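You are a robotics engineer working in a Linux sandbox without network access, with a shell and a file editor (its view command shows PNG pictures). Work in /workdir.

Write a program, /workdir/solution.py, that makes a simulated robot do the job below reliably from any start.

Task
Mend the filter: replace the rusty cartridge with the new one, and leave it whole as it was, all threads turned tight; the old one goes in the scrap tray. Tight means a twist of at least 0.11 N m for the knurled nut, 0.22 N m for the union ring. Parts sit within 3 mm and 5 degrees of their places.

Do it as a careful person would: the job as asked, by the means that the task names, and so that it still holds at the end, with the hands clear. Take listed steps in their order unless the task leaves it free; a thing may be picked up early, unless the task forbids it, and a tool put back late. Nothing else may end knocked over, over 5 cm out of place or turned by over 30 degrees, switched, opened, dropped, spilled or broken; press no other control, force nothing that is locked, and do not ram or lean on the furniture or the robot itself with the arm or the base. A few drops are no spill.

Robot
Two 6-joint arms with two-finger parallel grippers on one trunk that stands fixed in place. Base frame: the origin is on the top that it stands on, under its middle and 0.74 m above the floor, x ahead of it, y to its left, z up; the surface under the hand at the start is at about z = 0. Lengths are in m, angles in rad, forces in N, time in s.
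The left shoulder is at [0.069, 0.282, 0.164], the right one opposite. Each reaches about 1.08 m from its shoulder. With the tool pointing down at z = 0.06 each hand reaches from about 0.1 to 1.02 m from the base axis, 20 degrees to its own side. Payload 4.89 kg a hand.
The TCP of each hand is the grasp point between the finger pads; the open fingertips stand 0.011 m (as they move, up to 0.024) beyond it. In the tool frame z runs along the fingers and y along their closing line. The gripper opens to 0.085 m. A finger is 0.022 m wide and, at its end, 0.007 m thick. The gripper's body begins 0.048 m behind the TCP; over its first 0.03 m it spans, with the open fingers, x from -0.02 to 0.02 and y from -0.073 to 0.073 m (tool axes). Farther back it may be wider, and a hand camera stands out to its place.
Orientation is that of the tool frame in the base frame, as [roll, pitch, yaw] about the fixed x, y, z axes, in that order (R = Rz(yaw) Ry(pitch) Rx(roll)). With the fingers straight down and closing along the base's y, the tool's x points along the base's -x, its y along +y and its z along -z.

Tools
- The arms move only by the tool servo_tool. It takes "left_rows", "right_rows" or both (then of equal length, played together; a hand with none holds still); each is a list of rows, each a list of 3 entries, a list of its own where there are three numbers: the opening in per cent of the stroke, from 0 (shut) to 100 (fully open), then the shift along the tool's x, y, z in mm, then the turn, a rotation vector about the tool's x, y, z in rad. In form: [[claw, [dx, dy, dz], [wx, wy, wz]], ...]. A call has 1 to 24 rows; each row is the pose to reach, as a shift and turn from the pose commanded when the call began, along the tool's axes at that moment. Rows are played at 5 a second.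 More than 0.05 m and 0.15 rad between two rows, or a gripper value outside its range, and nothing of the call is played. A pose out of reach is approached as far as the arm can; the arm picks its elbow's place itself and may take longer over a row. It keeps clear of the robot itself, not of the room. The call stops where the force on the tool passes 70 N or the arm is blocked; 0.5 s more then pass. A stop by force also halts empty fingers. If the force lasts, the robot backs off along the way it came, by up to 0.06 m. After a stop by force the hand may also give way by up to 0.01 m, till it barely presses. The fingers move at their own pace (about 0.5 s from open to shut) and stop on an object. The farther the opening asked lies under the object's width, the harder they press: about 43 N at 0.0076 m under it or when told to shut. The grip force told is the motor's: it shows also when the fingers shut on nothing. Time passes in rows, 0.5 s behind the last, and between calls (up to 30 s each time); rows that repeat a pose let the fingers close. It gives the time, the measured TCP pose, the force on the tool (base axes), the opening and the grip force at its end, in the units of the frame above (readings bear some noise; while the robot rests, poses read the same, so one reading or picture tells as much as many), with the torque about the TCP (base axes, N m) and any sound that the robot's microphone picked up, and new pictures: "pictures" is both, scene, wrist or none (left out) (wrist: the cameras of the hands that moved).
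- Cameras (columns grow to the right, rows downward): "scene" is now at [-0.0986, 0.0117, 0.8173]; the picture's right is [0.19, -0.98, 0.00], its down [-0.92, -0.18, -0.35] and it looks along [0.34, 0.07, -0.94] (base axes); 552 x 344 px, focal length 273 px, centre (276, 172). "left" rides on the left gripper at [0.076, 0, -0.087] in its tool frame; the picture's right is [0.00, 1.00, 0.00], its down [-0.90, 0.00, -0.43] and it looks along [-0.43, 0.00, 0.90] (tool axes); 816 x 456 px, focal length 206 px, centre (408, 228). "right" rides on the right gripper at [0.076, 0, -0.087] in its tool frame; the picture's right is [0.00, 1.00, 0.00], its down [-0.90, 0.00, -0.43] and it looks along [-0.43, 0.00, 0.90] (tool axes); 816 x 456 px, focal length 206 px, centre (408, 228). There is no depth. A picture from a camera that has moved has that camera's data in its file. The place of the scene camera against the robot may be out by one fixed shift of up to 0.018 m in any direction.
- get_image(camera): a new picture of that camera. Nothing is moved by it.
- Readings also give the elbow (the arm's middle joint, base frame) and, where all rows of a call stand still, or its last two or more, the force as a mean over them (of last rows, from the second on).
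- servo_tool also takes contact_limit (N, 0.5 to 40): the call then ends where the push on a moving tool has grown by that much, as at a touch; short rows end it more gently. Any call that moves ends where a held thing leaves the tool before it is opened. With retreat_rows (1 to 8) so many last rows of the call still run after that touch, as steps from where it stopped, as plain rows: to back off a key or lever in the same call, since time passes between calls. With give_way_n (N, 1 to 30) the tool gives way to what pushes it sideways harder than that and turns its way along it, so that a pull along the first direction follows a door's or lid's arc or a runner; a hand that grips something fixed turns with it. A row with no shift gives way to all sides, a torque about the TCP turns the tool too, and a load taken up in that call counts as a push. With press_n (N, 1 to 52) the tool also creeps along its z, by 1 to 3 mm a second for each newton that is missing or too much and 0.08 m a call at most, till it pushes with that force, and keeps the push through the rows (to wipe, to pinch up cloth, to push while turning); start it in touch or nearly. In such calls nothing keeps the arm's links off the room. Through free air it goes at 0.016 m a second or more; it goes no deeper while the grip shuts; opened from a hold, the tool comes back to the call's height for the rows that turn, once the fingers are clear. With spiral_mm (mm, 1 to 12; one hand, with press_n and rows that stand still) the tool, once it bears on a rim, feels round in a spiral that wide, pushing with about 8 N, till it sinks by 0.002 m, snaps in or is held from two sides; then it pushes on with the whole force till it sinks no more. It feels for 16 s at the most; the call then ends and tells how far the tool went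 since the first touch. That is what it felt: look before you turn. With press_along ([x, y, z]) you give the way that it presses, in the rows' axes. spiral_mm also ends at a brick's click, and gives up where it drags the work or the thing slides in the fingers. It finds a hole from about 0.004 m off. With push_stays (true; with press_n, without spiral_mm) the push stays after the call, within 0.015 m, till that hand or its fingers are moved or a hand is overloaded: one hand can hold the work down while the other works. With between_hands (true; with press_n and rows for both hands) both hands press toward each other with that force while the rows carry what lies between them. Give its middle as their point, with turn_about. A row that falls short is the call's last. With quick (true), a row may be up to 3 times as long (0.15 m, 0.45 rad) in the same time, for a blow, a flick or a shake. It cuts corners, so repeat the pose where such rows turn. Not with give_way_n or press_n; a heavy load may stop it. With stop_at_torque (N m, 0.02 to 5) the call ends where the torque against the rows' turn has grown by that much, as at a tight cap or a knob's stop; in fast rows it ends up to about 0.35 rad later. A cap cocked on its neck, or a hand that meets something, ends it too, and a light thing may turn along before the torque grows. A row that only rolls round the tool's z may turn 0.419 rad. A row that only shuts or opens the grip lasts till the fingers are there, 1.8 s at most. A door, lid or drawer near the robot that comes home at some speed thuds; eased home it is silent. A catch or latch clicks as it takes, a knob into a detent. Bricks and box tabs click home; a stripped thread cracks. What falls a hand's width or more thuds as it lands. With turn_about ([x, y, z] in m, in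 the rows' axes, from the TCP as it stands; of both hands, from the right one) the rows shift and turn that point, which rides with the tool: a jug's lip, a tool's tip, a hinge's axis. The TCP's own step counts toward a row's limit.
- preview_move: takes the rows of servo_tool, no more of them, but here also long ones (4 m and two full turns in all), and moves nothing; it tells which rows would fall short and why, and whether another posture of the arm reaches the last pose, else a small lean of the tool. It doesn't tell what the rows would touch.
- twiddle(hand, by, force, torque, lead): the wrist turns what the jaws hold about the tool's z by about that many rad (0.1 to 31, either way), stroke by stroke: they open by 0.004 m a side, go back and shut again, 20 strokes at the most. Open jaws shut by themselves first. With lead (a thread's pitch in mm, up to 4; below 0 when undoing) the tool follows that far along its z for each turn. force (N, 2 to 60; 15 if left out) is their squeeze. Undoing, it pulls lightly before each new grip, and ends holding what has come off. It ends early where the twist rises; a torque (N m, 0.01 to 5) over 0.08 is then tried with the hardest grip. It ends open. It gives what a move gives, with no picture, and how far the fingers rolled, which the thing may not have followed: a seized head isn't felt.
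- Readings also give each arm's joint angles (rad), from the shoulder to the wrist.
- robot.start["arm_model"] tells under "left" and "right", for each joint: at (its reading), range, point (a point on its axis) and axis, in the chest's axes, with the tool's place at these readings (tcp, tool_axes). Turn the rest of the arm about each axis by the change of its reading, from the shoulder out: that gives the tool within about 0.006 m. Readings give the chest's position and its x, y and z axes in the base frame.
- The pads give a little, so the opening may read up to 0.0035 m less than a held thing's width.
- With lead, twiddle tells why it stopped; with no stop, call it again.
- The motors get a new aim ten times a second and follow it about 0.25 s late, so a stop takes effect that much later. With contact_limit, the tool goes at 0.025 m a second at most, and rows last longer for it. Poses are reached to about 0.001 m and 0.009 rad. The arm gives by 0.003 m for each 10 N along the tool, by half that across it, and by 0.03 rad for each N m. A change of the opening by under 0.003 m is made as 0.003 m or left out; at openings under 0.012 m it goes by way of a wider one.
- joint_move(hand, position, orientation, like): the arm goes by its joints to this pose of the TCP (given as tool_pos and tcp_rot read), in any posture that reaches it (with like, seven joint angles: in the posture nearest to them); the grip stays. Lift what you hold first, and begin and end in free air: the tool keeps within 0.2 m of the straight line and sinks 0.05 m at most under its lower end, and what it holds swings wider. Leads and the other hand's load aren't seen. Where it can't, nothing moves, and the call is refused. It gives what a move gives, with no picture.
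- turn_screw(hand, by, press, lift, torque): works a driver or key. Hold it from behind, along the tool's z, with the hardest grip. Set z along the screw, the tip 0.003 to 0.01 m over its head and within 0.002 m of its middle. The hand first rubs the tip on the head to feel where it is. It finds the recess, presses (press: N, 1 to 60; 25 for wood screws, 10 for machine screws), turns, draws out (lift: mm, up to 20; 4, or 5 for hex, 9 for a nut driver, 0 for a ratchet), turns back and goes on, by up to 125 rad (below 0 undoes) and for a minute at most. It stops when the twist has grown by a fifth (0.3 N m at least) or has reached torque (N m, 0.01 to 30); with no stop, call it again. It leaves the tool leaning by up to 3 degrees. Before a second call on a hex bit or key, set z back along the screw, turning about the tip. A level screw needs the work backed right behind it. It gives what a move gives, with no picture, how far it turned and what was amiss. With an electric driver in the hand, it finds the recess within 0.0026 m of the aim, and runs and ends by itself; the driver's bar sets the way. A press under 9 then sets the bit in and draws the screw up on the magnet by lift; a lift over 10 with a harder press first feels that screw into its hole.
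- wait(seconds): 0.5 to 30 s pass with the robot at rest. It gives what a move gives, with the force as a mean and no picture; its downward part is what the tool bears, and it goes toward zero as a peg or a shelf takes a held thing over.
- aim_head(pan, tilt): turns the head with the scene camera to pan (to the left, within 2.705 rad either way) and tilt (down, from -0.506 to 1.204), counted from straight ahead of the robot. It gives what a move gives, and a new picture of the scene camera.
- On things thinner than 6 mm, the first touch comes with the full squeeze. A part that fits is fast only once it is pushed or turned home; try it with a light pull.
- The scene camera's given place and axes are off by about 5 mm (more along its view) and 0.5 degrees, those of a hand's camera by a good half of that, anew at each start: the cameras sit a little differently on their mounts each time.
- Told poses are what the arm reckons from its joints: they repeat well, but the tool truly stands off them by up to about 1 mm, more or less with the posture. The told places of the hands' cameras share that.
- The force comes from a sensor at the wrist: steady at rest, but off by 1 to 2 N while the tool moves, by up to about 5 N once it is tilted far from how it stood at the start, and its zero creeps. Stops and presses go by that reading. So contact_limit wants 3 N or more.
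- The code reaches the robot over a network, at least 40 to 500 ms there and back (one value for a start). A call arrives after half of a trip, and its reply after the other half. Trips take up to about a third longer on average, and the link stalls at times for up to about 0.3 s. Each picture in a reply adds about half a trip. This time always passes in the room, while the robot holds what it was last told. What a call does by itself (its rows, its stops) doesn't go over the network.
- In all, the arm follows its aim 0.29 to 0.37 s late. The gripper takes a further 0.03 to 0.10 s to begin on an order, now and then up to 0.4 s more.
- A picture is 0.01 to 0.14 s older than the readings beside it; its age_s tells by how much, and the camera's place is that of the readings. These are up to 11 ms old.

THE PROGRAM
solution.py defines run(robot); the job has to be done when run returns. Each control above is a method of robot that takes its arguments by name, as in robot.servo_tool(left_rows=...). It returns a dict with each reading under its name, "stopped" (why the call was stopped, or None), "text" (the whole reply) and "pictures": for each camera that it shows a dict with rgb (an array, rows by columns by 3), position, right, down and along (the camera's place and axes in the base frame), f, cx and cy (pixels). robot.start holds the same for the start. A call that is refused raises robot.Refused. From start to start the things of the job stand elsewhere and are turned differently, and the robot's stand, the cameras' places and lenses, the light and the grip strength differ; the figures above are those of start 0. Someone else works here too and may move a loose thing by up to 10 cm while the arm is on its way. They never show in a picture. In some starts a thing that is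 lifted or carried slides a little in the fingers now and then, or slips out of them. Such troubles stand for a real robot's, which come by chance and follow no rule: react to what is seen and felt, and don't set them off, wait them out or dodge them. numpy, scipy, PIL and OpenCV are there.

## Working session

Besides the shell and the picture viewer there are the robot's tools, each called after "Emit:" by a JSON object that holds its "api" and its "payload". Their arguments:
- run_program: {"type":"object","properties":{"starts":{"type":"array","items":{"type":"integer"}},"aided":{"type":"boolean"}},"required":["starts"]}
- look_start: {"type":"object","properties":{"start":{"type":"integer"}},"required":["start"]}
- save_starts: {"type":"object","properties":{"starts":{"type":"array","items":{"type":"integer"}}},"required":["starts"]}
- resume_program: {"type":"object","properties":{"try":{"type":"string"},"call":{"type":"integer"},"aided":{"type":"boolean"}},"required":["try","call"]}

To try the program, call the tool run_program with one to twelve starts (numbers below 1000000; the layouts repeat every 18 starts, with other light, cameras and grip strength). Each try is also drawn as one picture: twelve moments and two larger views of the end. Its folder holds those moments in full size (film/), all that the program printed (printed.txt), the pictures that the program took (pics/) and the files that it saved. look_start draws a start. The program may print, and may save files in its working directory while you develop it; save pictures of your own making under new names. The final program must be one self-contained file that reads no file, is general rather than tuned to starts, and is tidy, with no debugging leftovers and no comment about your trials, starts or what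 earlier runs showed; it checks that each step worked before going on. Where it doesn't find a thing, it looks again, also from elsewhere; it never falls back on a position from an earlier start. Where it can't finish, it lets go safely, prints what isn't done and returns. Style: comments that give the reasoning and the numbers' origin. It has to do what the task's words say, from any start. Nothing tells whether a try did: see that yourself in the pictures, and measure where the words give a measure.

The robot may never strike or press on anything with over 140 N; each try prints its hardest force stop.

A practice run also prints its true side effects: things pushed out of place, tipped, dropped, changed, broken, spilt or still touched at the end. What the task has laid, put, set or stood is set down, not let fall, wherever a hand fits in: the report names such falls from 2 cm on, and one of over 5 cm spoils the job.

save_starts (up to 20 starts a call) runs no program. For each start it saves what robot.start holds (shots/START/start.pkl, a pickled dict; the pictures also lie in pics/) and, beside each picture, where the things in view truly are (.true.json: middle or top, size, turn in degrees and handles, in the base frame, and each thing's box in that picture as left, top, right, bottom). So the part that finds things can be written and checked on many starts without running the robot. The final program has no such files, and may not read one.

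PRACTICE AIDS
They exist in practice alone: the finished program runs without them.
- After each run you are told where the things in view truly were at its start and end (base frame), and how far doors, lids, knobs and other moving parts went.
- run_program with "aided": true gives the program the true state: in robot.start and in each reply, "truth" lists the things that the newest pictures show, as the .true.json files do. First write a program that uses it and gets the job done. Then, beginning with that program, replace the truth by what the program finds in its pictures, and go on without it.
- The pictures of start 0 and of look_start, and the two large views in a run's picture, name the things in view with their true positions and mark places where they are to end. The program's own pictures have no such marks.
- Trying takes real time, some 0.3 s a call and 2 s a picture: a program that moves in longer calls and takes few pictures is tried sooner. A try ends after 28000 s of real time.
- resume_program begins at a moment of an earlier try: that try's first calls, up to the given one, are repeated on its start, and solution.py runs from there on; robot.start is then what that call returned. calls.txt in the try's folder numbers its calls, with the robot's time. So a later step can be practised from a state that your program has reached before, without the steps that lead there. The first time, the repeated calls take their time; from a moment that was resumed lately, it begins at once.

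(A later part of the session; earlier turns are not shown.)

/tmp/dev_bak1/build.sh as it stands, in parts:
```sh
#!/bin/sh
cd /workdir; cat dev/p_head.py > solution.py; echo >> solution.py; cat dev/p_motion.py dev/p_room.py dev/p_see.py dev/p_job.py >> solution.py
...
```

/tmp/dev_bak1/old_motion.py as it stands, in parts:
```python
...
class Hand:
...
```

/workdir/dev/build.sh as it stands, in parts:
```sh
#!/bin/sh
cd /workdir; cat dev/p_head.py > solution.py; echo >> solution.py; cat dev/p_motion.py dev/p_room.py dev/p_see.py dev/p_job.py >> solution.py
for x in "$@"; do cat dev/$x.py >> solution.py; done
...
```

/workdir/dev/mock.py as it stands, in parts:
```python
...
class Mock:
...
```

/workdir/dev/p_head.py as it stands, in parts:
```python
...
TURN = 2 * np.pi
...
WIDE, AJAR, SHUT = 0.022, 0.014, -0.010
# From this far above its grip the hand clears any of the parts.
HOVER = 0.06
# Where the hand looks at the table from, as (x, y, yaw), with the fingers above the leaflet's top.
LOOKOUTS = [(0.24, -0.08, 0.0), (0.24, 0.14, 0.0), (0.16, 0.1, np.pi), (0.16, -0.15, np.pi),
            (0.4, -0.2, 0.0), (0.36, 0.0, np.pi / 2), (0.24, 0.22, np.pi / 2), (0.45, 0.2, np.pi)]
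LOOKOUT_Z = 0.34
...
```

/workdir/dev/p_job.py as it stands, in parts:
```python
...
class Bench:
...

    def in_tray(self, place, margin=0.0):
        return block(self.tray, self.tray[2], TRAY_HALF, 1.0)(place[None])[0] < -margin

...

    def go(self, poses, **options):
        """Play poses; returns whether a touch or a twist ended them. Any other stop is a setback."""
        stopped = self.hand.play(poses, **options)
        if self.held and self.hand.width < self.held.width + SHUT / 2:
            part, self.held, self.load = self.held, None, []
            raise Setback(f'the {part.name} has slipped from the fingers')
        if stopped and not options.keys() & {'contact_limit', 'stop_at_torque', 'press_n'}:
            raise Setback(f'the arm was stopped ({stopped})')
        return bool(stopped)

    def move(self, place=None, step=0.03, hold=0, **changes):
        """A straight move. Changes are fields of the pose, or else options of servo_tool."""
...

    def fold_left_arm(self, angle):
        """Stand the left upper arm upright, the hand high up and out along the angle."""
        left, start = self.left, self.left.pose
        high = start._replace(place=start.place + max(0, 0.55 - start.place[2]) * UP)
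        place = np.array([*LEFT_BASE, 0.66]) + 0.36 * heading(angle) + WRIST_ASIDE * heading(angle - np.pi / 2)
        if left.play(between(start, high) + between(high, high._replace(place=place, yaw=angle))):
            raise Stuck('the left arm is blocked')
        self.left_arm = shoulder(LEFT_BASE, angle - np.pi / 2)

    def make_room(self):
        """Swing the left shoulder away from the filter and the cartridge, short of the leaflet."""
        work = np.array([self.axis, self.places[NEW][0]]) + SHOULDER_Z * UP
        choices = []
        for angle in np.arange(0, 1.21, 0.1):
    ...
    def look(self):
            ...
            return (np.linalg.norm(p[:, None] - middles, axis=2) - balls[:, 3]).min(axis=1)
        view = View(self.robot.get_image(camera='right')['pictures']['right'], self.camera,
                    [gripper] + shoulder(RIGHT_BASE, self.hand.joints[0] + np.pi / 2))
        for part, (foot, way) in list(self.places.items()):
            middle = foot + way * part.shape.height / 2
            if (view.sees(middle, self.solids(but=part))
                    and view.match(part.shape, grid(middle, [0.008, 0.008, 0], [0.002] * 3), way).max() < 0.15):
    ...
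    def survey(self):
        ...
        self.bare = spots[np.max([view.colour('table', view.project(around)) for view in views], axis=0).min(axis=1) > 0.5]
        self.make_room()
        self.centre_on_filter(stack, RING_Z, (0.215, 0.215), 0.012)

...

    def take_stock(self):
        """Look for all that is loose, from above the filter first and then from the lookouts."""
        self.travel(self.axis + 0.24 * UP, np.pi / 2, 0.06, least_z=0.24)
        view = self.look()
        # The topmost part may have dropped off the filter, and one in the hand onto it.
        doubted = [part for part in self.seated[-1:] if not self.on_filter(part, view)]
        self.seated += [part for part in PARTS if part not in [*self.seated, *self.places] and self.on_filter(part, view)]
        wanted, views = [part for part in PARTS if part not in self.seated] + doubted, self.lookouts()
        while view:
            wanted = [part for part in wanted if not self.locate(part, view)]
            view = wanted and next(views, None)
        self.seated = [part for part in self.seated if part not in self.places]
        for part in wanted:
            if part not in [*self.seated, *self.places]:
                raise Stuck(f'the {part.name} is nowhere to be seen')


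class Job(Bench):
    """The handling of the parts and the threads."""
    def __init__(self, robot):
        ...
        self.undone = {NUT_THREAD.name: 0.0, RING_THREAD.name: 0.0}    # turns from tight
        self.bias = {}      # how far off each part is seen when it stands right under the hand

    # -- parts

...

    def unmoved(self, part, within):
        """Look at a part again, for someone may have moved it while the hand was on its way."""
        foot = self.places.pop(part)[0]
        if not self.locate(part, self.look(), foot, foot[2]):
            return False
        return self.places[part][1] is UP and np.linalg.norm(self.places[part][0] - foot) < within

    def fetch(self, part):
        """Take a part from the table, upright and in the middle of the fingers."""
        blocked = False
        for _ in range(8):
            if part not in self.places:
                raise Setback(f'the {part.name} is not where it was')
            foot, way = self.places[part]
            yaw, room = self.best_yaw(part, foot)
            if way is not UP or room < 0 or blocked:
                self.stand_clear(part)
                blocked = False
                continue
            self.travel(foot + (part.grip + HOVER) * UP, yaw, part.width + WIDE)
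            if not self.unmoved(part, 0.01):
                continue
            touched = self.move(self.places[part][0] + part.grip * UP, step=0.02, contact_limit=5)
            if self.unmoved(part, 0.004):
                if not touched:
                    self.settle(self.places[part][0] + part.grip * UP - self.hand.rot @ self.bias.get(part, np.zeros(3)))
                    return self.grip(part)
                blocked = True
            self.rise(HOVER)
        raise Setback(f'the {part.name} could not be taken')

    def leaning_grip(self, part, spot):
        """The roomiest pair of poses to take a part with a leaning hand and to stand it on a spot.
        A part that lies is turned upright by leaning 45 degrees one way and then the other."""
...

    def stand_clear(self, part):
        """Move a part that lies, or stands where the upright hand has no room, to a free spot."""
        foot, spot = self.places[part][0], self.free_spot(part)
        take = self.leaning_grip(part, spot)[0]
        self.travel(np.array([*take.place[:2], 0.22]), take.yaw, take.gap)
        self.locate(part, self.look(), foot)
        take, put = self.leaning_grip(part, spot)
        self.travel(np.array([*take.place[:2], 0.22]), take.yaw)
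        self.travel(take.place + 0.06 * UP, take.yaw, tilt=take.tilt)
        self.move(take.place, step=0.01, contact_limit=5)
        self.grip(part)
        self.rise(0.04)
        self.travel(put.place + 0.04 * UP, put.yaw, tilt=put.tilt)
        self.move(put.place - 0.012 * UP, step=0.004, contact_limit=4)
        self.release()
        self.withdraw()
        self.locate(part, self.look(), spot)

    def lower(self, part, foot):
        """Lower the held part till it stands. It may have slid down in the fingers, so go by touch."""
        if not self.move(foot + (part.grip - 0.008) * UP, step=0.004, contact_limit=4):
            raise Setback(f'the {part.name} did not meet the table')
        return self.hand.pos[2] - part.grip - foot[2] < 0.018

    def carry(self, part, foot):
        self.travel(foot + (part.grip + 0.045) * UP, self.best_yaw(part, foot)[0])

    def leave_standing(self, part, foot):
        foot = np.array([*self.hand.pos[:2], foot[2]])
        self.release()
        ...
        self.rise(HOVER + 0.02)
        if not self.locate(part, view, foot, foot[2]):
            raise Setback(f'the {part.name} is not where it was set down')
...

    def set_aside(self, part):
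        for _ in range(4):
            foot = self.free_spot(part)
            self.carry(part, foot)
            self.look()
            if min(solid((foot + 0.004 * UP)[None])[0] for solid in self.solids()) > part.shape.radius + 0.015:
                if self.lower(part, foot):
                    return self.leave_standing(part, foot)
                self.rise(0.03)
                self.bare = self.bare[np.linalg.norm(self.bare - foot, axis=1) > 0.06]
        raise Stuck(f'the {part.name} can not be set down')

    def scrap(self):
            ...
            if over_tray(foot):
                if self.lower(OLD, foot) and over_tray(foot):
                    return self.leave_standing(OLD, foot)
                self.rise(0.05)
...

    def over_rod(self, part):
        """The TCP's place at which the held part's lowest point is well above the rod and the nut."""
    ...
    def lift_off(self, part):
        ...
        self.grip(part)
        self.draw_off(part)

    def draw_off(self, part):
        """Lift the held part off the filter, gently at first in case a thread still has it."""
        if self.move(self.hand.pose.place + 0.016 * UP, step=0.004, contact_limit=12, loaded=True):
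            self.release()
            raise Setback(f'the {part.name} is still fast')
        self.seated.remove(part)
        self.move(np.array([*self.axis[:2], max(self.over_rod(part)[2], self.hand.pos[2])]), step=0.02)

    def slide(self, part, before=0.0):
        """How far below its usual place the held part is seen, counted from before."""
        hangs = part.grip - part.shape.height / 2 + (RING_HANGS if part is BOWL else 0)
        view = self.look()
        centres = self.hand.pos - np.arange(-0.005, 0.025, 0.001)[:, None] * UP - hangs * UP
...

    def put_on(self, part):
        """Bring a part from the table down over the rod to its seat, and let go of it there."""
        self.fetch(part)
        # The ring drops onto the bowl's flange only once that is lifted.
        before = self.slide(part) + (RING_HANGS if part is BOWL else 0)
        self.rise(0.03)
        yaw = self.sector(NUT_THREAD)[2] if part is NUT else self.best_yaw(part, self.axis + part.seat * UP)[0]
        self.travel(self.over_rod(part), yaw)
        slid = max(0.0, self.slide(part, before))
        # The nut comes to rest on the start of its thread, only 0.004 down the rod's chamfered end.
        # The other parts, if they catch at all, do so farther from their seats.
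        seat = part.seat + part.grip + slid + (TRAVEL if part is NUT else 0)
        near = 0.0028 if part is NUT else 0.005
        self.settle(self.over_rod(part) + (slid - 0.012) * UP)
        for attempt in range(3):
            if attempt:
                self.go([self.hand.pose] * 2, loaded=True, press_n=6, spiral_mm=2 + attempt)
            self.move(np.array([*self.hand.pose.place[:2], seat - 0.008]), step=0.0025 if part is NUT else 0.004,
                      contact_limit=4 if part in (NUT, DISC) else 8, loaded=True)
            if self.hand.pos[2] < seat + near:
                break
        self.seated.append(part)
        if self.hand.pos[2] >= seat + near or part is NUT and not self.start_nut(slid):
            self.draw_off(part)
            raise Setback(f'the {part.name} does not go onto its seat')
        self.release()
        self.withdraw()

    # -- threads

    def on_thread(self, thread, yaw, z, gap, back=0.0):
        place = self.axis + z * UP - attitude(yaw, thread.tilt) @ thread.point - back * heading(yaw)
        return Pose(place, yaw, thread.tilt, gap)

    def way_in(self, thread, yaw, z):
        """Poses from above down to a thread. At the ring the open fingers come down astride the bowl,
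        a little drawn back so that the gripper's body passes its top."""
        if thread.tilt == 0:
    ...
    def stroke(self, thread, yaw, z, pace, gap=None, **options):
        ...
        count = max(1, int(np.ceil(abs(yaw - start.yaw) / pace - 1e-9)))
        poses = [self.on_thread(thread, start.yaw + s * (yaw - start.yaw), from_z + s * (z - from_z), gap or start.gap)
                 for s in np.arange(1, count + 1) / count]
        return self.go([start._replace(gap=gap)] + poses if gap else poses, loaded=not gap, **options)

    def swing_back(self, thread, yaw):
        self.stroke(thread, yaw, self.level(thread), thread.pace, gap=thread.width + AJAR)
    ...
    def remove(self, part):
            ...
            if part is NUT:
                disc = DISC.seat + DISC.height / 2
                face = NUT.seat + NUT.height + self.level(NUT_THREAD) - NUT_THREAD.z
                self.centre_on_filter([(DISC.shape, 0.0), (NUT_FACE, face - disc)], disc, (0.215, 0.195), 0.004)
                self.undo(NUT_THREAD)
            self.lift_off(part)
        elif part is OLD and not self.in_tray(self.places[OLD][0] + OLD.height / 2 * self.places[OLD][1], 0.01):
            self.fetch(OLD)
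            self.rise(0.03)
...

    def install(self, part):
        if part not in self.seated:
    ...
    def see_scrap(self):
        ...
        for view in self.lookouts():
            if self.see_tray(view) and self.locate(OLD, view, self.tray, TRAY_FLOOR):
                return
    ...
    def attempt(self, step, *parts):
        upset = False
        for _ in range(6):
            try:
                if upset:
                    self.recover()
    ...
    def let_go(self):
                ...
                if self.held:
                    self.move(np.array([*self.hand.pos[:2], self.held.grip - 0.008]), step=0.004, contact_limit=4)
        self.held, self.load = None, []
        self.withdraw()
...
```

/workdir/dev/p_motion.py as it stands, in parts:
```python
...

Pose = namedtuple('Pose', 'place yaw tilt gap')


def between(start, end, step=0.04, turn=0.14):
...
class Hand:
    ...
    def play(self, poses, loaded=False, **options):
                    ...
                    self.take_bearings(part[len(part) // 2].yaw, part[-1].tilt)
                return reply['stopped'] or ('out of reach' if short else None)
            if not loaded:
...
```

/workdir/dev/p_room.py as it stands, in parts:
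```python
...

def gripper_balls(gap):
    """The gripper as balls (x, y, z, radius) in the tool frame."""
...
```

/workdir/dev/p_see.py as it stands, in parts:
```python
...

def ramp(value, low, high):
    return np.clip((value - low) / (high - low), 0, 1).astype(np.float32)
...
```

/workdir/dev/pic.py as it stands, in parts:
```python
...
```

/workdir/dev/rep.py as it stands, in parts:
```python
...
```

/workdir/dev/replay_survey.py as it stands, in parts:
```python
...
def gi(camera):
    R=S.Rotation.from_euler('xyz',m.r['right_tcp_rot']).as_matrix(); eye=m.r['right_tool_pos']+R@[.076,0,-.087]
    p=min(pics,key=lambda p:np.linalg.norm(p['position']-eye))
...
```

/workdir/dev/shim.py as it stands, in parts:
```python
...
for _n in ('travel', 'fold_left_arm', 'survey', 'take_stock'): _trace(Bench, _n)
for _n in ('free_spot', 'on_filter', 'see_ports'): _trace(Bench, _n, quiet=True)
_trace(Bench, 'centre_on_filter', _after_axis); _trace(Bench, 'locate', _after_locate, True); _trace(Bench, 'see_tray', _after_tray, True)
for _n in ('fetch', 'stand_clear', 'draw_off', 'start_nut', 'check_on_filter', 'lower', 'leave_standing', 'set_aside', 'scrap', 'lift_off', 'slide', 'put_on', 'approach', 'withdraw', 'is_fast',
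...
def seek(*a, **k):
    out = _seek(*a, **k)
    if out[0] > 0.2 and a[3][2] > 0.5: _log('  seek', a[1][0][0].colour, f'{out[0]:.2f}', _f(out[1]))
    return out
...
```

```bash
cd /workdir && rm -rf /tmp/dev_bak2 && cp -r dev /tmp/dev_bak2 && python - <<'E'
import re
p='dev/p_job.py'; s=open(p).read()
def sub(old,new,cnt=1):
    global s
    assert s.count(old)>=1, old
    assert cnt!=1 or s.count(old)==1, (s.count(old),old)
    s=s.replace(old,new)
def func(name,new):
    """replace a whole method"""
    global s
    m=re.search(r'^    def '+name+r'\(.*?(?=^    def |^    # -- |^\n\nclass |^\n\ndef )',s,flags=re.S|re.M)
    assert m,name
    tail=m.group(0)[len(m.group(0).rstrip('\n')):]
    s=s[:m.start()]+(new.strip('\n')+tail if new else '')+s[m.end():]

sub("""    def in_tray(self, place, margin=0.0):""",
"""    def middle(self, part):
        foot, way = self.places[part]
        return foot + way * part.shape.height / 2

    def in_tray(self, place, margin=0.0):""")

func('go','''
    def go(self, poses, **options):
        """Play poses; returns whether a touch or a twist ended them. Any other stop is a setback."""
        stopped = self.hand.play(poses, **options)
        if self.held and self.hand.width < self.held.width + SHUT / 2:
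            part, self.held, self.load = self.held, None, []
            raise Setback(f'the {part.name} has slipped from the fingers')
        if stopped == SHORT or stopped and not options.keys() & {'contact_limit', 'stop_at_torque', 'press_n'}:
            raise Setback(f'the arm was stopped ({stopped})')
        return bool(stopped)
''')

func('fold_left_arm','''
    def fold_left_arm(self, angle):
        """Stand the left upper arm upright, the hand high up and out along the angle."""
        left, start = self.left, self.left.pose
        high = start._replace(place=start.place + max(0, 0.55 - start.place[2]) * UP)
        place = np.array([*LEFT_BASE, 0.66]) + 0.36 * heading(angle) + WRIST_ASIDE * heading(angle - np.pi / 2)
        if np.linalg.norm(place - start.place) > 0.001:
            stopped = left.play(between(start, high) + between(high, high._replace(place=place, yaw=angle)))
            self.left_arm = shoulder(LEFT_BASE, -left.joints[0] - np.pi / 2)
            if stopped:
                raise Setback('the left arm is blocked')
''')
sub('''    def make_room(self):
        """Swing the left shoulder away from the filter and the cartridge, short of the leaflet."""
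        work = np.array([self.axis, self.places[NEW][0]]) + SHOULDER_Z * UP
''','''    def make_room(self, place):
        """Swing the left shoulder away from the filter and a place, short of the leaflet."""
        work = np.array([self.axis, place]) + SHOULDER_Z * UP
''')
sub("        self.make_room()\n","        self.make_room(self.middle(NEW))\n")
sub("""            middle = foot + way * part.shape.height / 2
            if (view.sees""","""            middle = self.middle(part)
            if (view.sees""")

func('locate','''
    def locate(self, part, view, near=None, least=0.5):
        """Note where a part stands, lies or leans, if it matches well enough; returns how well."""
        shape, solids = part.shape, self.solids(but=part)
        clean = 0.65 if part is BOWL else 1.0

        def best(ways, floor, *area):
            found = []
            for way in ways:
                z = floor + shape.radius * np.hypot(*way[:2]) + shape.height / 2 * way[2]
                score, centre = seek([view], [(shape, 0.0)], z, way, solids, *area)
                # Standing is likeliest and lying comes next, so the others have to match clearly better.
                found.append((score / clean - {1: 0, 0: 0.1}.get(way[2], 0.15), centre, way))
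            return max(found, key=lambda match: match[0])

        floor, *area = (0.0, TABLE_MIDDLE, TABLE_REACH) if near is None else (self.floor(near), near[:2], (0.13, 0.13))
        score, centre, way = best([UP], floor, *area)
        if score < 0.85:
            score, centre, way = best([UP] + LYING, floor, *area)
        if score > 0.2 and (score < 0.75 or self.floor(centre) != floor):
            score, centre, way = best([UP] + LYING + LEANING, self.floor(centre), centre[:2], (0.04, 0.04))
        if score <= least:
            return 0.0
        centre = sharpen([view], [(shape, 0.0)], centre, way)
        if part is BOWL and way[2] == 0:
            way = max((way, -way), key=lambda w: view.streaks(centre + 0.03 * w, centre + 0.09 * w, BOWL.width / 2))
        elif part in self.places and way @ self.places[part][1] < -0.9:
            # The two ends look alike, so what was known of them is kept.
            way = -way
        self.places[part] = (centre - way * shape.height / 2, way)
        return score
''')

func('take_stock','''
    def take_stock(self):
        """Look for all that is loose, from above the filter first and then from the lookouts."""
        self.travel(self.axis + 0.24 * UP, np.pi / 2, 0.06, least_z=0.24)
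        view, views = self.look(), self.lookouts()
        # The topmost part may have dropped off the filter, and one in the hand onto it.
        doubted = [part for part in self.seated[-1:] if not self.on_filter(part, view)]
        self.seated += [part for part in PARTS if part not in [*self.seated, *self.places] and self.on_filter(part, view)]
        scores = {part: 0.5 for part in PARTS if part in doubted or part not in self.seated}
        while view:
            for part in [part for part in scores if scores[part] < 0.7]:
                scores[part] = self.locate(part, view, least=scores[part]) or scores[part]
            view = min(scores.values(), default=1) < 0.7 and next(views, None)
        self.seated = [part for part in self.seated if part not in self.places]
        for part in PARTS:
            if part not in [*self.seated, *self.places]:
                raise Stuck(f'the {part.name} is nowhere to be seen')
''')

sub("""        self.bias = {}      # how far off each part is seen when it stands right under the hand
""","""        self.bias = {}      # how far off each part is seen when it stands right under the hand
        self.tried = []     # poses in which the hand has gone for a part that was hard to get at
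""")

func('unmoved','''
    def unmoved(self, part, within):
        """Look at a part again, for someone may have moved it while the hand was on its way."""
        middle, way = self.middle(part), self.places[part][1]
        if not self.locate(part, self.look(), middle):
            del self.places[part]
            raise Setback(f'the {part.name} is not where it was')
        return self.places[part][1] @ way > 0.9 and np.linalg.norm(self.middle(part) - middle) < within
''')

func('fetch','''
    def fetch(self, part):
        """Take a part from the table, upright and in the middle of the fingers."""
        for _ in range(10):
            foot, way = self.places[part]
            yaw, room = self.best_yaw(part, foot)
            if way[2] < 1 or room < 0 or self.failures(Pose(foot + part.grip * UP, yaw, 0.0, None)):
                self.stand_clear(part)
                continue
            self.travel(foot + (part.grip + HOVER) * UP, yaw, part.width + WIDE)
            if not self.unmoved(part, 0.01):
                continue
            grip = self.hand.pose._replace(place=self.places[part][0] + part.grip * UP)
            touched = self.move(grip.place, step=0.02, contact_limit=5)
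            if self.unmoved(part, 0.004):
                if not touched:
                    self.settle(self.places[part][0] + part.grip * UP - self.hand.rot @ self.bias.get(part, np.zeros(3)))
                    return self.grip(part)
                self.tried.append(grip)
            self.rise(HOVER)
        raise Setback(f'the {part.name} could not be taken')

    def failures(self, pose):
        return sum(np.linalg.norm(pose.place - other.place) < 0.04 and abs(pose.yaw - other.yaw) < 0.5
                   and abs(pose.tilt - other.tilt) < 0.1 for other in self.tried)
''')

func('leaning_grip','''
    def leaning_grip(self, part):
        """The best pose to take a part in, the tilt to put it down with, and the quarter turns that
        it will then be from upright. Leaning one way and then the other turns it by one quarter."""
        foot, way = self.places[part]
        ends = [(foot, way)] + [(foot + part.height * way, -way)] * (part in (OLD, NEW))
        solids, tip, choices = self.solids(but=part), tip_length(part.width), []
        for foot, way in ends:
            point = foot + (0.7 if part is BOWL else 0.5) * part.height * way
            first = swivel(point)[0]
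            # The fingers close across the part's axis.
            for yaw in np.arctan2(way[1], way[0]) + np.arange(0, TURN, np.pi if abs(way[2]) < 1 else TURN / 24):
                yaw, lean = first + wrap(yaw - first), np.arctan2(way @ heading(yaw), way[2])
                for tilt in np.linspace(-LEAN, LEAN, 5):
                    quarters = next(k for k in (0, 1, -1, 2, -2) if abs(tilt + lean - k * np.pi / 2) < LEAN + 0.01)
                    # The part goes 0.008 inside the fingertips, whose lower corner stays 0.002 off the table.
                    place = point - (tip - 0.008) * attitude(yaw, tilt)[:, 2]
                    place[2] = max(place[2], self.floor(point) + 0.002 + tip * np.cos(tilt) + 0.011 * abs(np.sin(tilt)))
                    take = Pose(place, yaw, tilt, part.width + WIDE)
                    room = clearance(solids, [take._replace(place=place + z * UP) for z in (0, 0.04, 0.08)]).min()
                    merit = (min(room, 0.02) - 0.014 * abs(quarters) - 0.01 * self.failures(take)
                             - 0.002 * abs(tilt) - 0.02 * max(0, abs(yaw - first) - 2.4))
                    choices.append((merit, take, tilt + lean - quarters * np.pi / 2, quarters))
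        return max(choices, key=lambda choice: choice[0])[1:]
''')

func('stand_clear','''
    def stand_clear(self, part):
        """Move a part that lies, leans or is hemmed in to a free spot, turning it toward upright."""
        middle = self.middle(part)
        self.make_room(middle)
        take, tilt, quarters = self.leaning_grip(part)
        self.tried.append(take)
        self.travel(take.place + 0.08 * UP, take.yaw, take.gap, take.tilt)
        if not self.unmoved(part, 0.012):
            self.tried.pop()
            return self.rise(0.04)
        self.move(take.place + (self.middle(part) - middle) * [1, 1, 0], step=0.01, contact_limit=5)
        self.grip(part)
        self.tried.clear()
        self.rise(0.04)
        # The hand needs room both to put the part down and for the grip that will follow.
        spot = self.free_spot(part)
        yaws = swivel(spot)[0] + np.linspace(-2.4, 2.4, 21)
        room = np.min([clearance(self.solids(), [Pose(spot + z * UP, yaw, lean, take.gap) for yaw in yaws])
                       for z in (0.03, 0.08, 0.14) for lean in (tilt, -np.sign(quarters) * LEAN)], axis=0)
        yaw = yaws[np.argmax(np.minimum(room, 0.04) - 0.002 * np.abs(yaws - take.yaw))]
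        self.travel(spot + (0.06 + 0.7 * part.height) * UP, yaw, tilt=tilt)
        self.lower(spot)
        self.release()
        way = [UP, heading(yaw), -UP, -heading(yaw)][quarters]
        self.places[part] = (spot + (part.shape.radius * UP - part.height / 2 * way) * (quarters % 2), way)
        self.withdraw()
        self.make_room(spot)
''')

func('lower','''
    def lower(self, floor):
        """Lower the held part till it bears. It may have slid in the fingers, so go by touch alone."""
        self.move(np.array([*self.hand.pose.place[:2], floor[2] + 0.016]), step=0.004, contact_limit=4)
''')
sub("""        if not self.locate(part, view, foot, foot[2]):""","""        if not self.locate(part, view, foot):""")
func('set_aside','''
    def set_aside(self, part):
        for _ in range(4):
            foot = self.free_spot(part)
            self.carry(part, foot)
            self.look()
            if min(solid((foot + 0.004 * UP)[None])[0] for solid in self.solids()) > part.shape.radius + 0.015:
                self.lower(foot)
                return self.leave_standing(part, foot)
        raise Stuck(f'the {part.name} can not be set down')
''')
sub("""                if self.lower(OLD, foot) and over_tray(foot):
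""","""                self.lower(foot)
                if over_tray(foot):
""")
func('over_rod','''
    def over_rod(self, part, by):
        """The TCP's place at which the held part's lowest point is by so much above the rod."""
        return self.axis + (ROD_TOP + by + part.grip + (RING_HANGS if part is BOWL else 0)) * UP
''')
func('draw_off','''
    def draw_off(self, part):
        """Lift the held part off the filter by touch, in case a thread or an edge holds it."""
        start = self.hand.pose
        centred = start._replace(place=self.axis + (start.place[2] + 0.016) * UP)
        clear = start._replace(place=self.over_rod(part, max(0.012 + overlap(part), 0)))
        if self.go(between(start, centred, 0.004) + between(centred, clear, 0.02), contact_limit=12, loaded=True):
            self.move(start.place, step=0.004, contact_limit=12, loaded=True)
            self.release()
            raise Setback(f'the {part.name} does not come off')
        self.seated.remove(part)
'''.replace('max(0.012 + overlap(part), 0)','0.012 + overlap(part)'))
func('slide','''
    def slide(self, part):
        """How far below its usual place the held part is seen."""
        hangs = part.grip - part.shape.height / 2 + (RING_HANGS if part is BOWL else 0)
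        view = self.look()
        centres = self.hand.pos - (hangs + np.arange(-0.015, overlap(part), 0.001))[:, None] * UP
        scores = view.match(part.shape, centres, UP)
        if scores.max() < 0.3:
            raise Setback(f'the {part.name} is not straight in the fingers')
        return self.hand.pos[2] - hangs - sharpen([view], [(part.shape, 0.0)], centres[scores.argmax()], UP, UP[None])[2]
''')
func('put_on','''
    def put_on(self, part):
        """Bring a part from the table down over the rod to its seat, and let go of it there."""
        self.fetch(part)
        # The ring drops onto the bowl's flange only once that is lifted.
        before = self.slide(part) + (RING_HANGS if part is BOWL else 0)
        self.rise(0.03)
        yaw = self.sector(NUT_THREAD)[2] if part is NUT else self.best_yaw(part, self.axis + part.seat * UP)[0]
        self.travel(self.over_rod(part, 0.012 + overlap(part)), yaw)
        slid = max(0.0, self.slide(part) - before)
        if slid > 0.6 * overlap(part):
            raise Setback(f'the {part.name} has slid too far in the fingers')
        # The nut comes to rest on the start of its thread, only 0.004 down the rod's chamfered end.
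        # The other parts, if they catch at all, do so farther from their seats.
        seat = part.seat + part.grip + slid + (TRAVEL if part is NUT else 0)
        near = {NUT: 0.0028, BOWL: 0.008}.get(part, 0.005)
        self.settle(self.over_rod(part, slid + 0.01))
        for attempt in range(3):
            if attempt:
                self.go([self.hand.pose] * 2, loaded=True, press_n=6, spiral_mm=2 + attempt)
            self.move(np.array([*self.hand.pose.place[:2], seat - 0.008]), step=0.0025 if part is NUT else 0.004,
                      contact_limit=4 if part in (NUT, DISC) else 8, loaded=True)
            if self.hand.pos[2] < seat + near:
                break
        self.seated.append(part)
        if self.hand.pos[2] >= seat + near:
            self.draw_off(part)
            raise Setback(f'the {part.name} does not go onto its seat')
        if part is NUT and not self.start_nut(slid):
            # Upside down, as after a fall, the nut looks the same but slides over the thread.
            self.draw_off(NUT)
            self.set_aside(NUT)
            self.places[NUT] = (self.places[NUT][0] + NUT.height * UP, -UP)
            raise Setback('the knurled nut does not take the thread')
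        self.release()
        self.withdraw()
''')
sub("""        poses = [self.on_thread(thread, start.yaw + s * (yaw - start.yaw), from_z + s * (z - from_z), gap or start.gap)
                 for s in np.arange(1, count + 1) / count]
""","""        poses = [self.on_thread(thread, start.yaw + s * (yaw - start.yaw), from_z + s * (z - from_z), gap or start.gap)
                 for s in np.arange(count + 1) / count]
        # A long roll is refused along with a shift, so a hand that is off the axis goes there first.
        poses = poses[1:] if np.linalg.norm(poses[0].place - start.place) < 0.001 else poses
""")
sub("""        elif part is OLD and not self.in_tray(self.places[OLD][0] + OLD.height / 2 * self.places[OLD][1], 0.01):
""","""        elif part is OLD and not self.scrapped():
""")
sub("""    def install(self, part):""","""    def scrapped(self):
        foot, way = self.places[OLD]
        return self.in_tray(foot, 0.005) and self.in_tray(foot + OLD.height * way, 0.005)

    def install(self, part):""")
sub("self.locate(OLD, view, self.tray, TRAY_FLOOR)","self.locate(OLD, view, self.tray * [1, 1, 0])")
sub("""        for _ in range(6):
            try:
                if upset""","""        for _ in range(8):
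            try:
                if upset""")
sub("""                    self.move(np.array([*self.hand.pos[:2], self.held.grip - 0.008]), step=0.004, contact_limit=4)
""","""                    self.lower(np.zeros(3))
""")
open(p,'w').write(s)

p='dev/p_head.py'; s=open(p).read()
sub("""# From this far above its grip the hand clears any of the parts.
HOVER = 0.06
""","""# From this far above its grip the hand clears any of the parts.
HOVER = 0.06
# Leaning any farther, the hand's camera would touch the table before the fingers do.
LEAN = np.pi / 4
""")
open(p,'w').write(s)

p='dev/p_motion.py'; s=open(p).read()
sub("""Pose = namedtuple('Pose', 'place yaw tilt gap')
""","""Pose = namedtuple('Pose', 'place yaw tilt gap')
SHORT = 'out of reach'
""")
sub("('out of reach' if short else None)","(SHORT if short else None)")
open(p,'w').write(s)

p='dev/p_room.py'; s=open(p).read()
sub("""def gripper_balls(gap):""",'''def overlap(part):
    """How far down a held part the fingers reach, which is how far it can slide and stay held."""
    return part.height - part.grip + tip_length(part.width)


def gripper_balls(gap):''')
open(p,'w').write(s)

p='dev/p_see.py'; s=open(p).read()
sub("""def ramp(value, low, high):""","""# The ways that a fallen part may point.
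LYING = [heading(angle) for angle in np.arange(12) * np.pi / 12]
LEANING = [np.cos(slope) * heading(angle) + np.sin(slope) * UP
           for slope in np.radians([20, 40, 60]) for angle in np.arange(24) * np.pi / 12]


def ramp(value, low, high):""")
open(p,'w').write(s)
E
grep -n "is UP\|is not UP" dev/p_*.py dev/shim.py; dev/build.sh; cat dev/lib.py | head -60
```

```text
dev/shim.py:78:        _log('  =', part.name, _f(c), '' if way is UP else f'LYING {_f(way, 1, 2)}', f'err {_f(c - t["centre"])} (truth#{t["at"]} tilt {t["tilt"]})' if t else '')
1307 solution.py
import sys,glob,json,time,re,os
sys.path.insert(0,'/workdir/dev'); from util import load
from PIL import Image
exec(''.join(open('/workdir/dev/p_%s.py'%n).read()+'\n' for n in ('head','motion','room','see')))
np.set_printoptions(precision=1,suppress=True,linewidth=200)
def overlay(v,items,size=70,z=4):
    c=v.project(np.mean([c for s,c,a in items],axis=0)).astype(int); x0,y0=c-size//2
    im=cv2.getRectSubPix(v.rgb,(size,size),(float(x0+(size-1)/2),float(y0+(size-1)/2))); im=cv2.resize(im,None,fx=z,fy=z,interpolation=cv2.INTER_CUBIC).clip(0,255).astype(np.uint8)
    T=lambda p:((p-[x0,y0]+0.5)*z-0.5)
    for s,c,a in items:
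        P=v.outline(s,c[None],a)[0][0]; cv2.polylines(im,[(T(P)*16).astype(np.int32)],True,(255,0,255),1,cv2.LINE_AA,4)
        f,n,w=v.edges(s,c,a)
        for q,k in zip(f,w):
            if k>0.1: cv2.circle(im,tuple((T(q)*16).astype(int).tolist()),24,(0,255,0) if k>0.4 else (255,255,255),-1,cv2.LINE_AA,4)
    return im
def sheet(ims,cols,out='/tmp/m.png'):
    ims=list(ims)
    while len(ims)%cols: ims.append(ims[0]*0)
    Image.fromarray(np.vstack([np.hstack(ims[i:i+cols]) for i in range(0,len(ims),cols)])).save(out)
def tagged(run):
    fs=sorted(glob.glob(run+'/pics/*right.png'))[1:]; ls=[l for l in open(run+'/printed.txt') if l.startswith('pic ')]
    return [(l[4:15].strip(),f[:-4],l) for f,l in zip(fs,ls)]
```

```bash
cd /workdir && python - <<'E'
p='dev/p_job.py'; s=open(p).read()
s=s.replace("""            self.tried.pop()
            return self.rise(0.04)
""","""            self.tried.pop()
            return
""")
s=s.replace("""        self.places[part] = (spot + (part.shape.radius * UP - part.height / 2 * way) * (quarters % 2), way)
""","""        middle = spot + (part.shape.radius if quarters % 2 else part.height / 2) * UP
        self.places[part] = (middle - part.height / 2 * way, way)
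""")
open(p,'w').write(s)
p='dev/shim.py'; s=open(p).read()
s=s.replace("'' if way is UP else f'LYING","f'{out:.2f}', '' if way[2] == 1 else f'LYING")
s=s.replace("for _n in ('free_spot', 'on_filter', 'see_ports'): _trace(Bench, _n, quiet=True)","for _n in ('free_spot', 'on_filter', 'see_ports'): _trace(Bench, _n, quiet=True)\n_trace(Job, 'leaning_grip', quiet=True)")
s=s.replace("""    if out[0] > 0.2 and a[3][2] > 0.5:""","""    if out[0] > 0.2 and a[3][2] > 0.99 and len(a[1]) > 1:""")
open(p,'w').write(s)
E
dev/build.sh
cat > dev/offline.py <<'E'
"""views(run) -> list of (call number, View, reply) for the right camera's get_image calls, with the logged mount."""
import sys,re,glob,numpy as np
sys.path[:0]=['/workdir','/workdir/dev']
from PIL import Image
from rep import replies
from pic import pic
import solution as S
class Run:
    def __init__(s,run):
        s.run=run; s.R=replies(run); s.log=open(f'/workdir/runs/{run}/log.txt').read().split('\n')
        s.cam=S.Camera(); s.calls={}
        for l in s.log:
            m=re.search(r'#(\d+) picture (\d+)',l)
            if m: s.calls[int(m[2])]=int(m[1])
            m=re.search(r'= axis \[(.*?)\] mount \[(.*?)\]',l)
            if m: s.axis=np.array(m[1].split(),float)/1000; s.mount=np.array(m[2].split(),float)/1000
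            m=re.search(r'seek_leaflet.*-> \(([\d.]+),\[(.*?)\]',l)
            if m and float(m[1])>.4: s.leaflet=np.array(m[2].split(),float)/1000
            m=re.search(r'= tray \[(.*?)\] (-?\d+)',l)
            if m and not hasattr(s,'tray'): s.tray=np.r_[np.array(m[1].split(),float)/1000,np.radians(float(m[2]))]
        s.view(1); s.cam.mount=s.mount
    def view(s,no):
        r=s.R[s.calls[no]]; p=dict(r['pictures']['right'],rgb=np.array(Image.open(pic(s.run,no)).convert('RGB')))
        return S.View(p,s.cam)
    def state(s,no):
        n=s.calls[no]
        while 'right_tool_pos' not in s.R[n]: n-=1
        return s.R[n]
    def truth(s,no): return {t['name']:t for t in s.R[s.calls[no]].get('truth') or []}
    def job(s):
        from mock import Mock
        j=S.Job(Mock(0)); j.camera=s.cam; j.axis=s.axis; j.ports=-np.pi/2; j.tray=s.tray; j.leaflet=[S.easel(*s.leaflet)]; j.left_arm=S.shoulder(S.LEFT_BASE,-np.pi/2); return j
E
cat > /tmp/t1.py <<'E'
import sys; sys.path.insert(0,'/workdir/dev')
from offline import *
import os
P={p.name:p for p in S.PARTS}
for run in sorted(os.path.basename(d) for d in glob.glob('/workdir/runs/016_*')):
    r=Run(run); o=run
    for i,l in enumerate(r.log):
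        m=re.search(r' slide\(([a-z ]+)(,)?',l)
        if m:
            no=int(re.search(r'picture (\d+)',r.log[i+1])[1]); part=P[m[1]]; v=r.view(no); pos=np.array(r.state(no)['right_tool_pos'])
            hangs=part.grip-part.shape.height/2+(S.RING_HANGS if part is S.BOWL else 0)
            d=np.arange(-0.015,S.overlap(part),0.001); sc=v.match(part.shape,pos-(hangs+d)[:,None]*S.UP,S.UP)
            o+=f' {"/" if m[2] else "| "+part.name[-4:]} {sc.max():.2f}@{1000*d[sc.argmax()]:.0f}'
    print(o[:260])
E
python /tmp/t1.py
```

```text
1308 solution.py
016_start31 | idge 0.95@-2 / 0.88@-1 | disc 0.94@-1 / 0.96@0 |  nut 0.87@-1 / 0.95@-2 | bowl 0.62@-10 / 0.61@-2
016_start33 | idge 0.86@3 / 0.96@16 | disc 0.93@-1 / 0.96@-1 |  nut 0.90@0 / 0.84@-1 | bowl 0.62@-7 / 0.61@5
016_start34 | idge 0.81@1 / 0.95@1 | disc 0.94@-2 / 0.93@-1 |  nut 0.94@-3 / 0.95@-3 | bowl 0.65@-10 / 0.64@2
016_start35 | idge 0.86@1 / 0.94@1 | disc 0.97@-1 / 0.97@-1 |  nut 0.93@-2 / 0.81@-1 | bowl 0.61@-12 / 0.63@-3
016_start36 | idge 0.94@1 / 0.96@1 | disc 0.95@-1 / 0.96@0 |  nut 0.93@-1 / 1.00@1 | bowl 0.65@-9 / 0.63@0
016_start37
016_start38 | idge 0.89@1
016_start39 | idge 0.81@0 / 0.92@0 | disc 0.89@-1 | disc 0.95@-2 / 0.96@-2 |  nut 0.93@-4 / 0.89@-3 | bowl 0.63@-10 / 0.60@-2
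016_start4 | idge 0.96@1 / 0.94@2 | disc 0.95@-1 / 0.97@-1 |  nut 0.92@-2 / 0.84@-1 | bowl 0.61@-7 / 0.00@-15
016_start41 | idge 0.81@-6 / 0.91@-5 | disc 0.94@-8 / 0.99@-7 |  nut 0.94@-7 / 0.90@-8 |  nut 0.96@-9 / 0.86@-10 |  nut 0.97@-5 / 0.91@-6 |  nut 0.96@-5 / 0.89@-6 |  nut 0.96@-5 / 0.94@-4
016_start44 | idge 0.89@1 / 0.95@1 | disc 0.93@-1 / 0.96@0 |  nut 0.90@-2 / 0.99@-2 | bowl 0.64@-8 | bowl 0.64@-8 / 0.65@-9
016_start7 | idge 0.98@1 / 0.91@1 | disc 0.91@-1 / 0.98@-1 |  nut 0.93@-3 / 0.93@-3 | bowl 0.63@-8 / 0.62@1
```

```bash
cd /workdir && python - <<'E'
p='dev/p_job.py'; s=open(p).read()
old="""                disc = DISC.seat + DISC.height / 2
                face = NUT.seat + NUT.height + self.level(NUT_THREAD) - NUT_THREAD.z
                self.centre_on_filter([(DISC.shape, 0.0), (NUT_FACE, face - disc)], disc, (0.215, 0.195), 0.004)
                self.undo(NUT_THREAD)
"""
new="""                if not self.undone[NUT_THREAD.name]:
                    # With the bowl off, the disc and the nut tell the axis better than the ring did.
                    disc, face = DISC.seat + DISC.height / 2, NUT.seat + NUT.height
                    self.centre_on_filter([(DISC.shape, 0.0), (NUT_FACE, face - disc)], disc, (0.215, 0.195), 0.004)
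                self.undo(NUT_THREAD)
"""
assert old in s; open(p,'w').write(s.replace(old,new))
E
dev/build.sh
cat > /tmp/t2.py <<'E'
import sys,time; sys.path.insert(0,'/workdir/dev')
from offline import *
np.set_printoptions(precision=2,suppress=True)
for run,part,name,seated,lo,hi in [('016_start37',S.OLD,'rusty cartridge',[],21,34),('016_start38',S.NEW,'new cartridge',[],24,29)]:
    r=Run(run); j=r.job(); j.seated=seated
    for no in range(lo,hi):
        if no not in r.calls: continue
        t=r.truth(no).get(name); v=r.view(no); j.places={}
        c=time.process_time(); sc=j.locate(part,v); c=time.process_time()-c
        print(run,no,f'{sc:.2f} cpu{c:.1f}',*( (1000*j.middle(part),j.places[part][1]) if sc else ()),'truth',t and (t['centre'],t['tilt']))
E
python /tmp/t2.py
```

```text
1309 solution.py
016_start37 21 0.63 cpu1.5 [227.86  88.08  39.98] [-0.25  0.43  0.87] truth ([0.224, 0.097, 0.044], 50)
016_start37 22 0.65 cpu1.4 [228.49 108.58  15.  ] [-0.26  0.97  0.  ] truth ([0.224, 0.097, 0.044], 50)
016_start37 23 0.57 cpu1.6 [231.2   83.57  37.5 ] [0. 0. 1.] truth ([0.224, 0.097, 0.044], 50)
016_start37 24 0.52 cpu3.0 [224.53  95.62  39.98] [-0.13  0.48  0.87] truth ([0.224, 0.097, 0.044], 50)
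016_start37 25 0.64 cpu1.4 [227.85  87.9   39.98] [-0.25  0.43  0.87] truth ([0.224, 0.097, 0.044], 50)
016_start37 26 0.66 cpu1.4 [228.65 108.8   15.  ] [-0.26  0.97  0.  ] truth ([0.224, 0.097, 0.044], 50)
016_start37 27 0.59 cpu1.5 [231.17  83.56  37.5 ] [0. 0. 1.] truth ([0.224, 0.097, 0.044], 50)
016_start37 28 0.54 cpu2.9 [224.56  95.55  39.98] [-0.13  0.48  0.87] truth ([0.224, 0.097, 0.044], 50)
016_start37 29 0.63 cpu1.4 [227.93  88.1   39.98] [-0.25  0.43  0.87] truth ([0.224, 0.097, 0.044], 50)
016_start37 30 0.66 cpu1.4 [228.27 108.71  15.  ] [-0.26  0.97  0.  ] truth ([0.224, 0.097, 0.044], 50)
016_start37 31 0.58 cpu1.5 [231.26  83.2   37.5 ] [0. 0. 1.] truth ([0.224, 0.097, 0.044], 50)
016_start37 32 0.52 cpu3.0 [224.64  95.55  39.98] [-0.13  0.48  0.87] truth ([0.224, 0.097, 0.044], 50)
016_start37 33 0.64 cpu1.4 [227.83  87.97  39.98] [-0.25  0.43  0.87] truth ([0.224, 0.097, 0.044], 50)
016_start38 24 0.86 cpu0.2 [ 490.12 -254.04   37.5 ] [0. 0. 1.] truth ([0.338, 0.246, 0.015], 90)
016_start38 25 0.83 cpu1.5 [491.17 321.53  37.5 ] [0. 0. 1.] truth ([0.338, 0.246, 0.015], 90)
016_start38 26 0.68 cpu2.5 [337.   246.99  15.  ] [0.97 0.26 0.  ] truth ([0.338, 0.246, 0.015], 90)
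016_start38 27 0.70 cpu2.4 [336.19 240.71  26.92] [-0.81 -0.47  0.34] truth ([0.338, 0.246, 0.015], 90)
016_start38 28 0.82 cpu1.9 [ 489.94 -251.51   37.5 ] [0. 0. 1.] truth ([0.338, 0.246, 0.015], 90)
```

```bash
cd /workdir && python dev/mont.py m0.png 2 1 $(python dev/pic.py 016_start38 24 25) $(python dev/pic.py 016_start37 21 22 23 24); grep -n "seek_leaflet" runs/016_start38/log.txt
```

```text
10:  seek_leaflet((view1,view2)) -> (0.8544,[399.0 81.7 3198.3]) 
```

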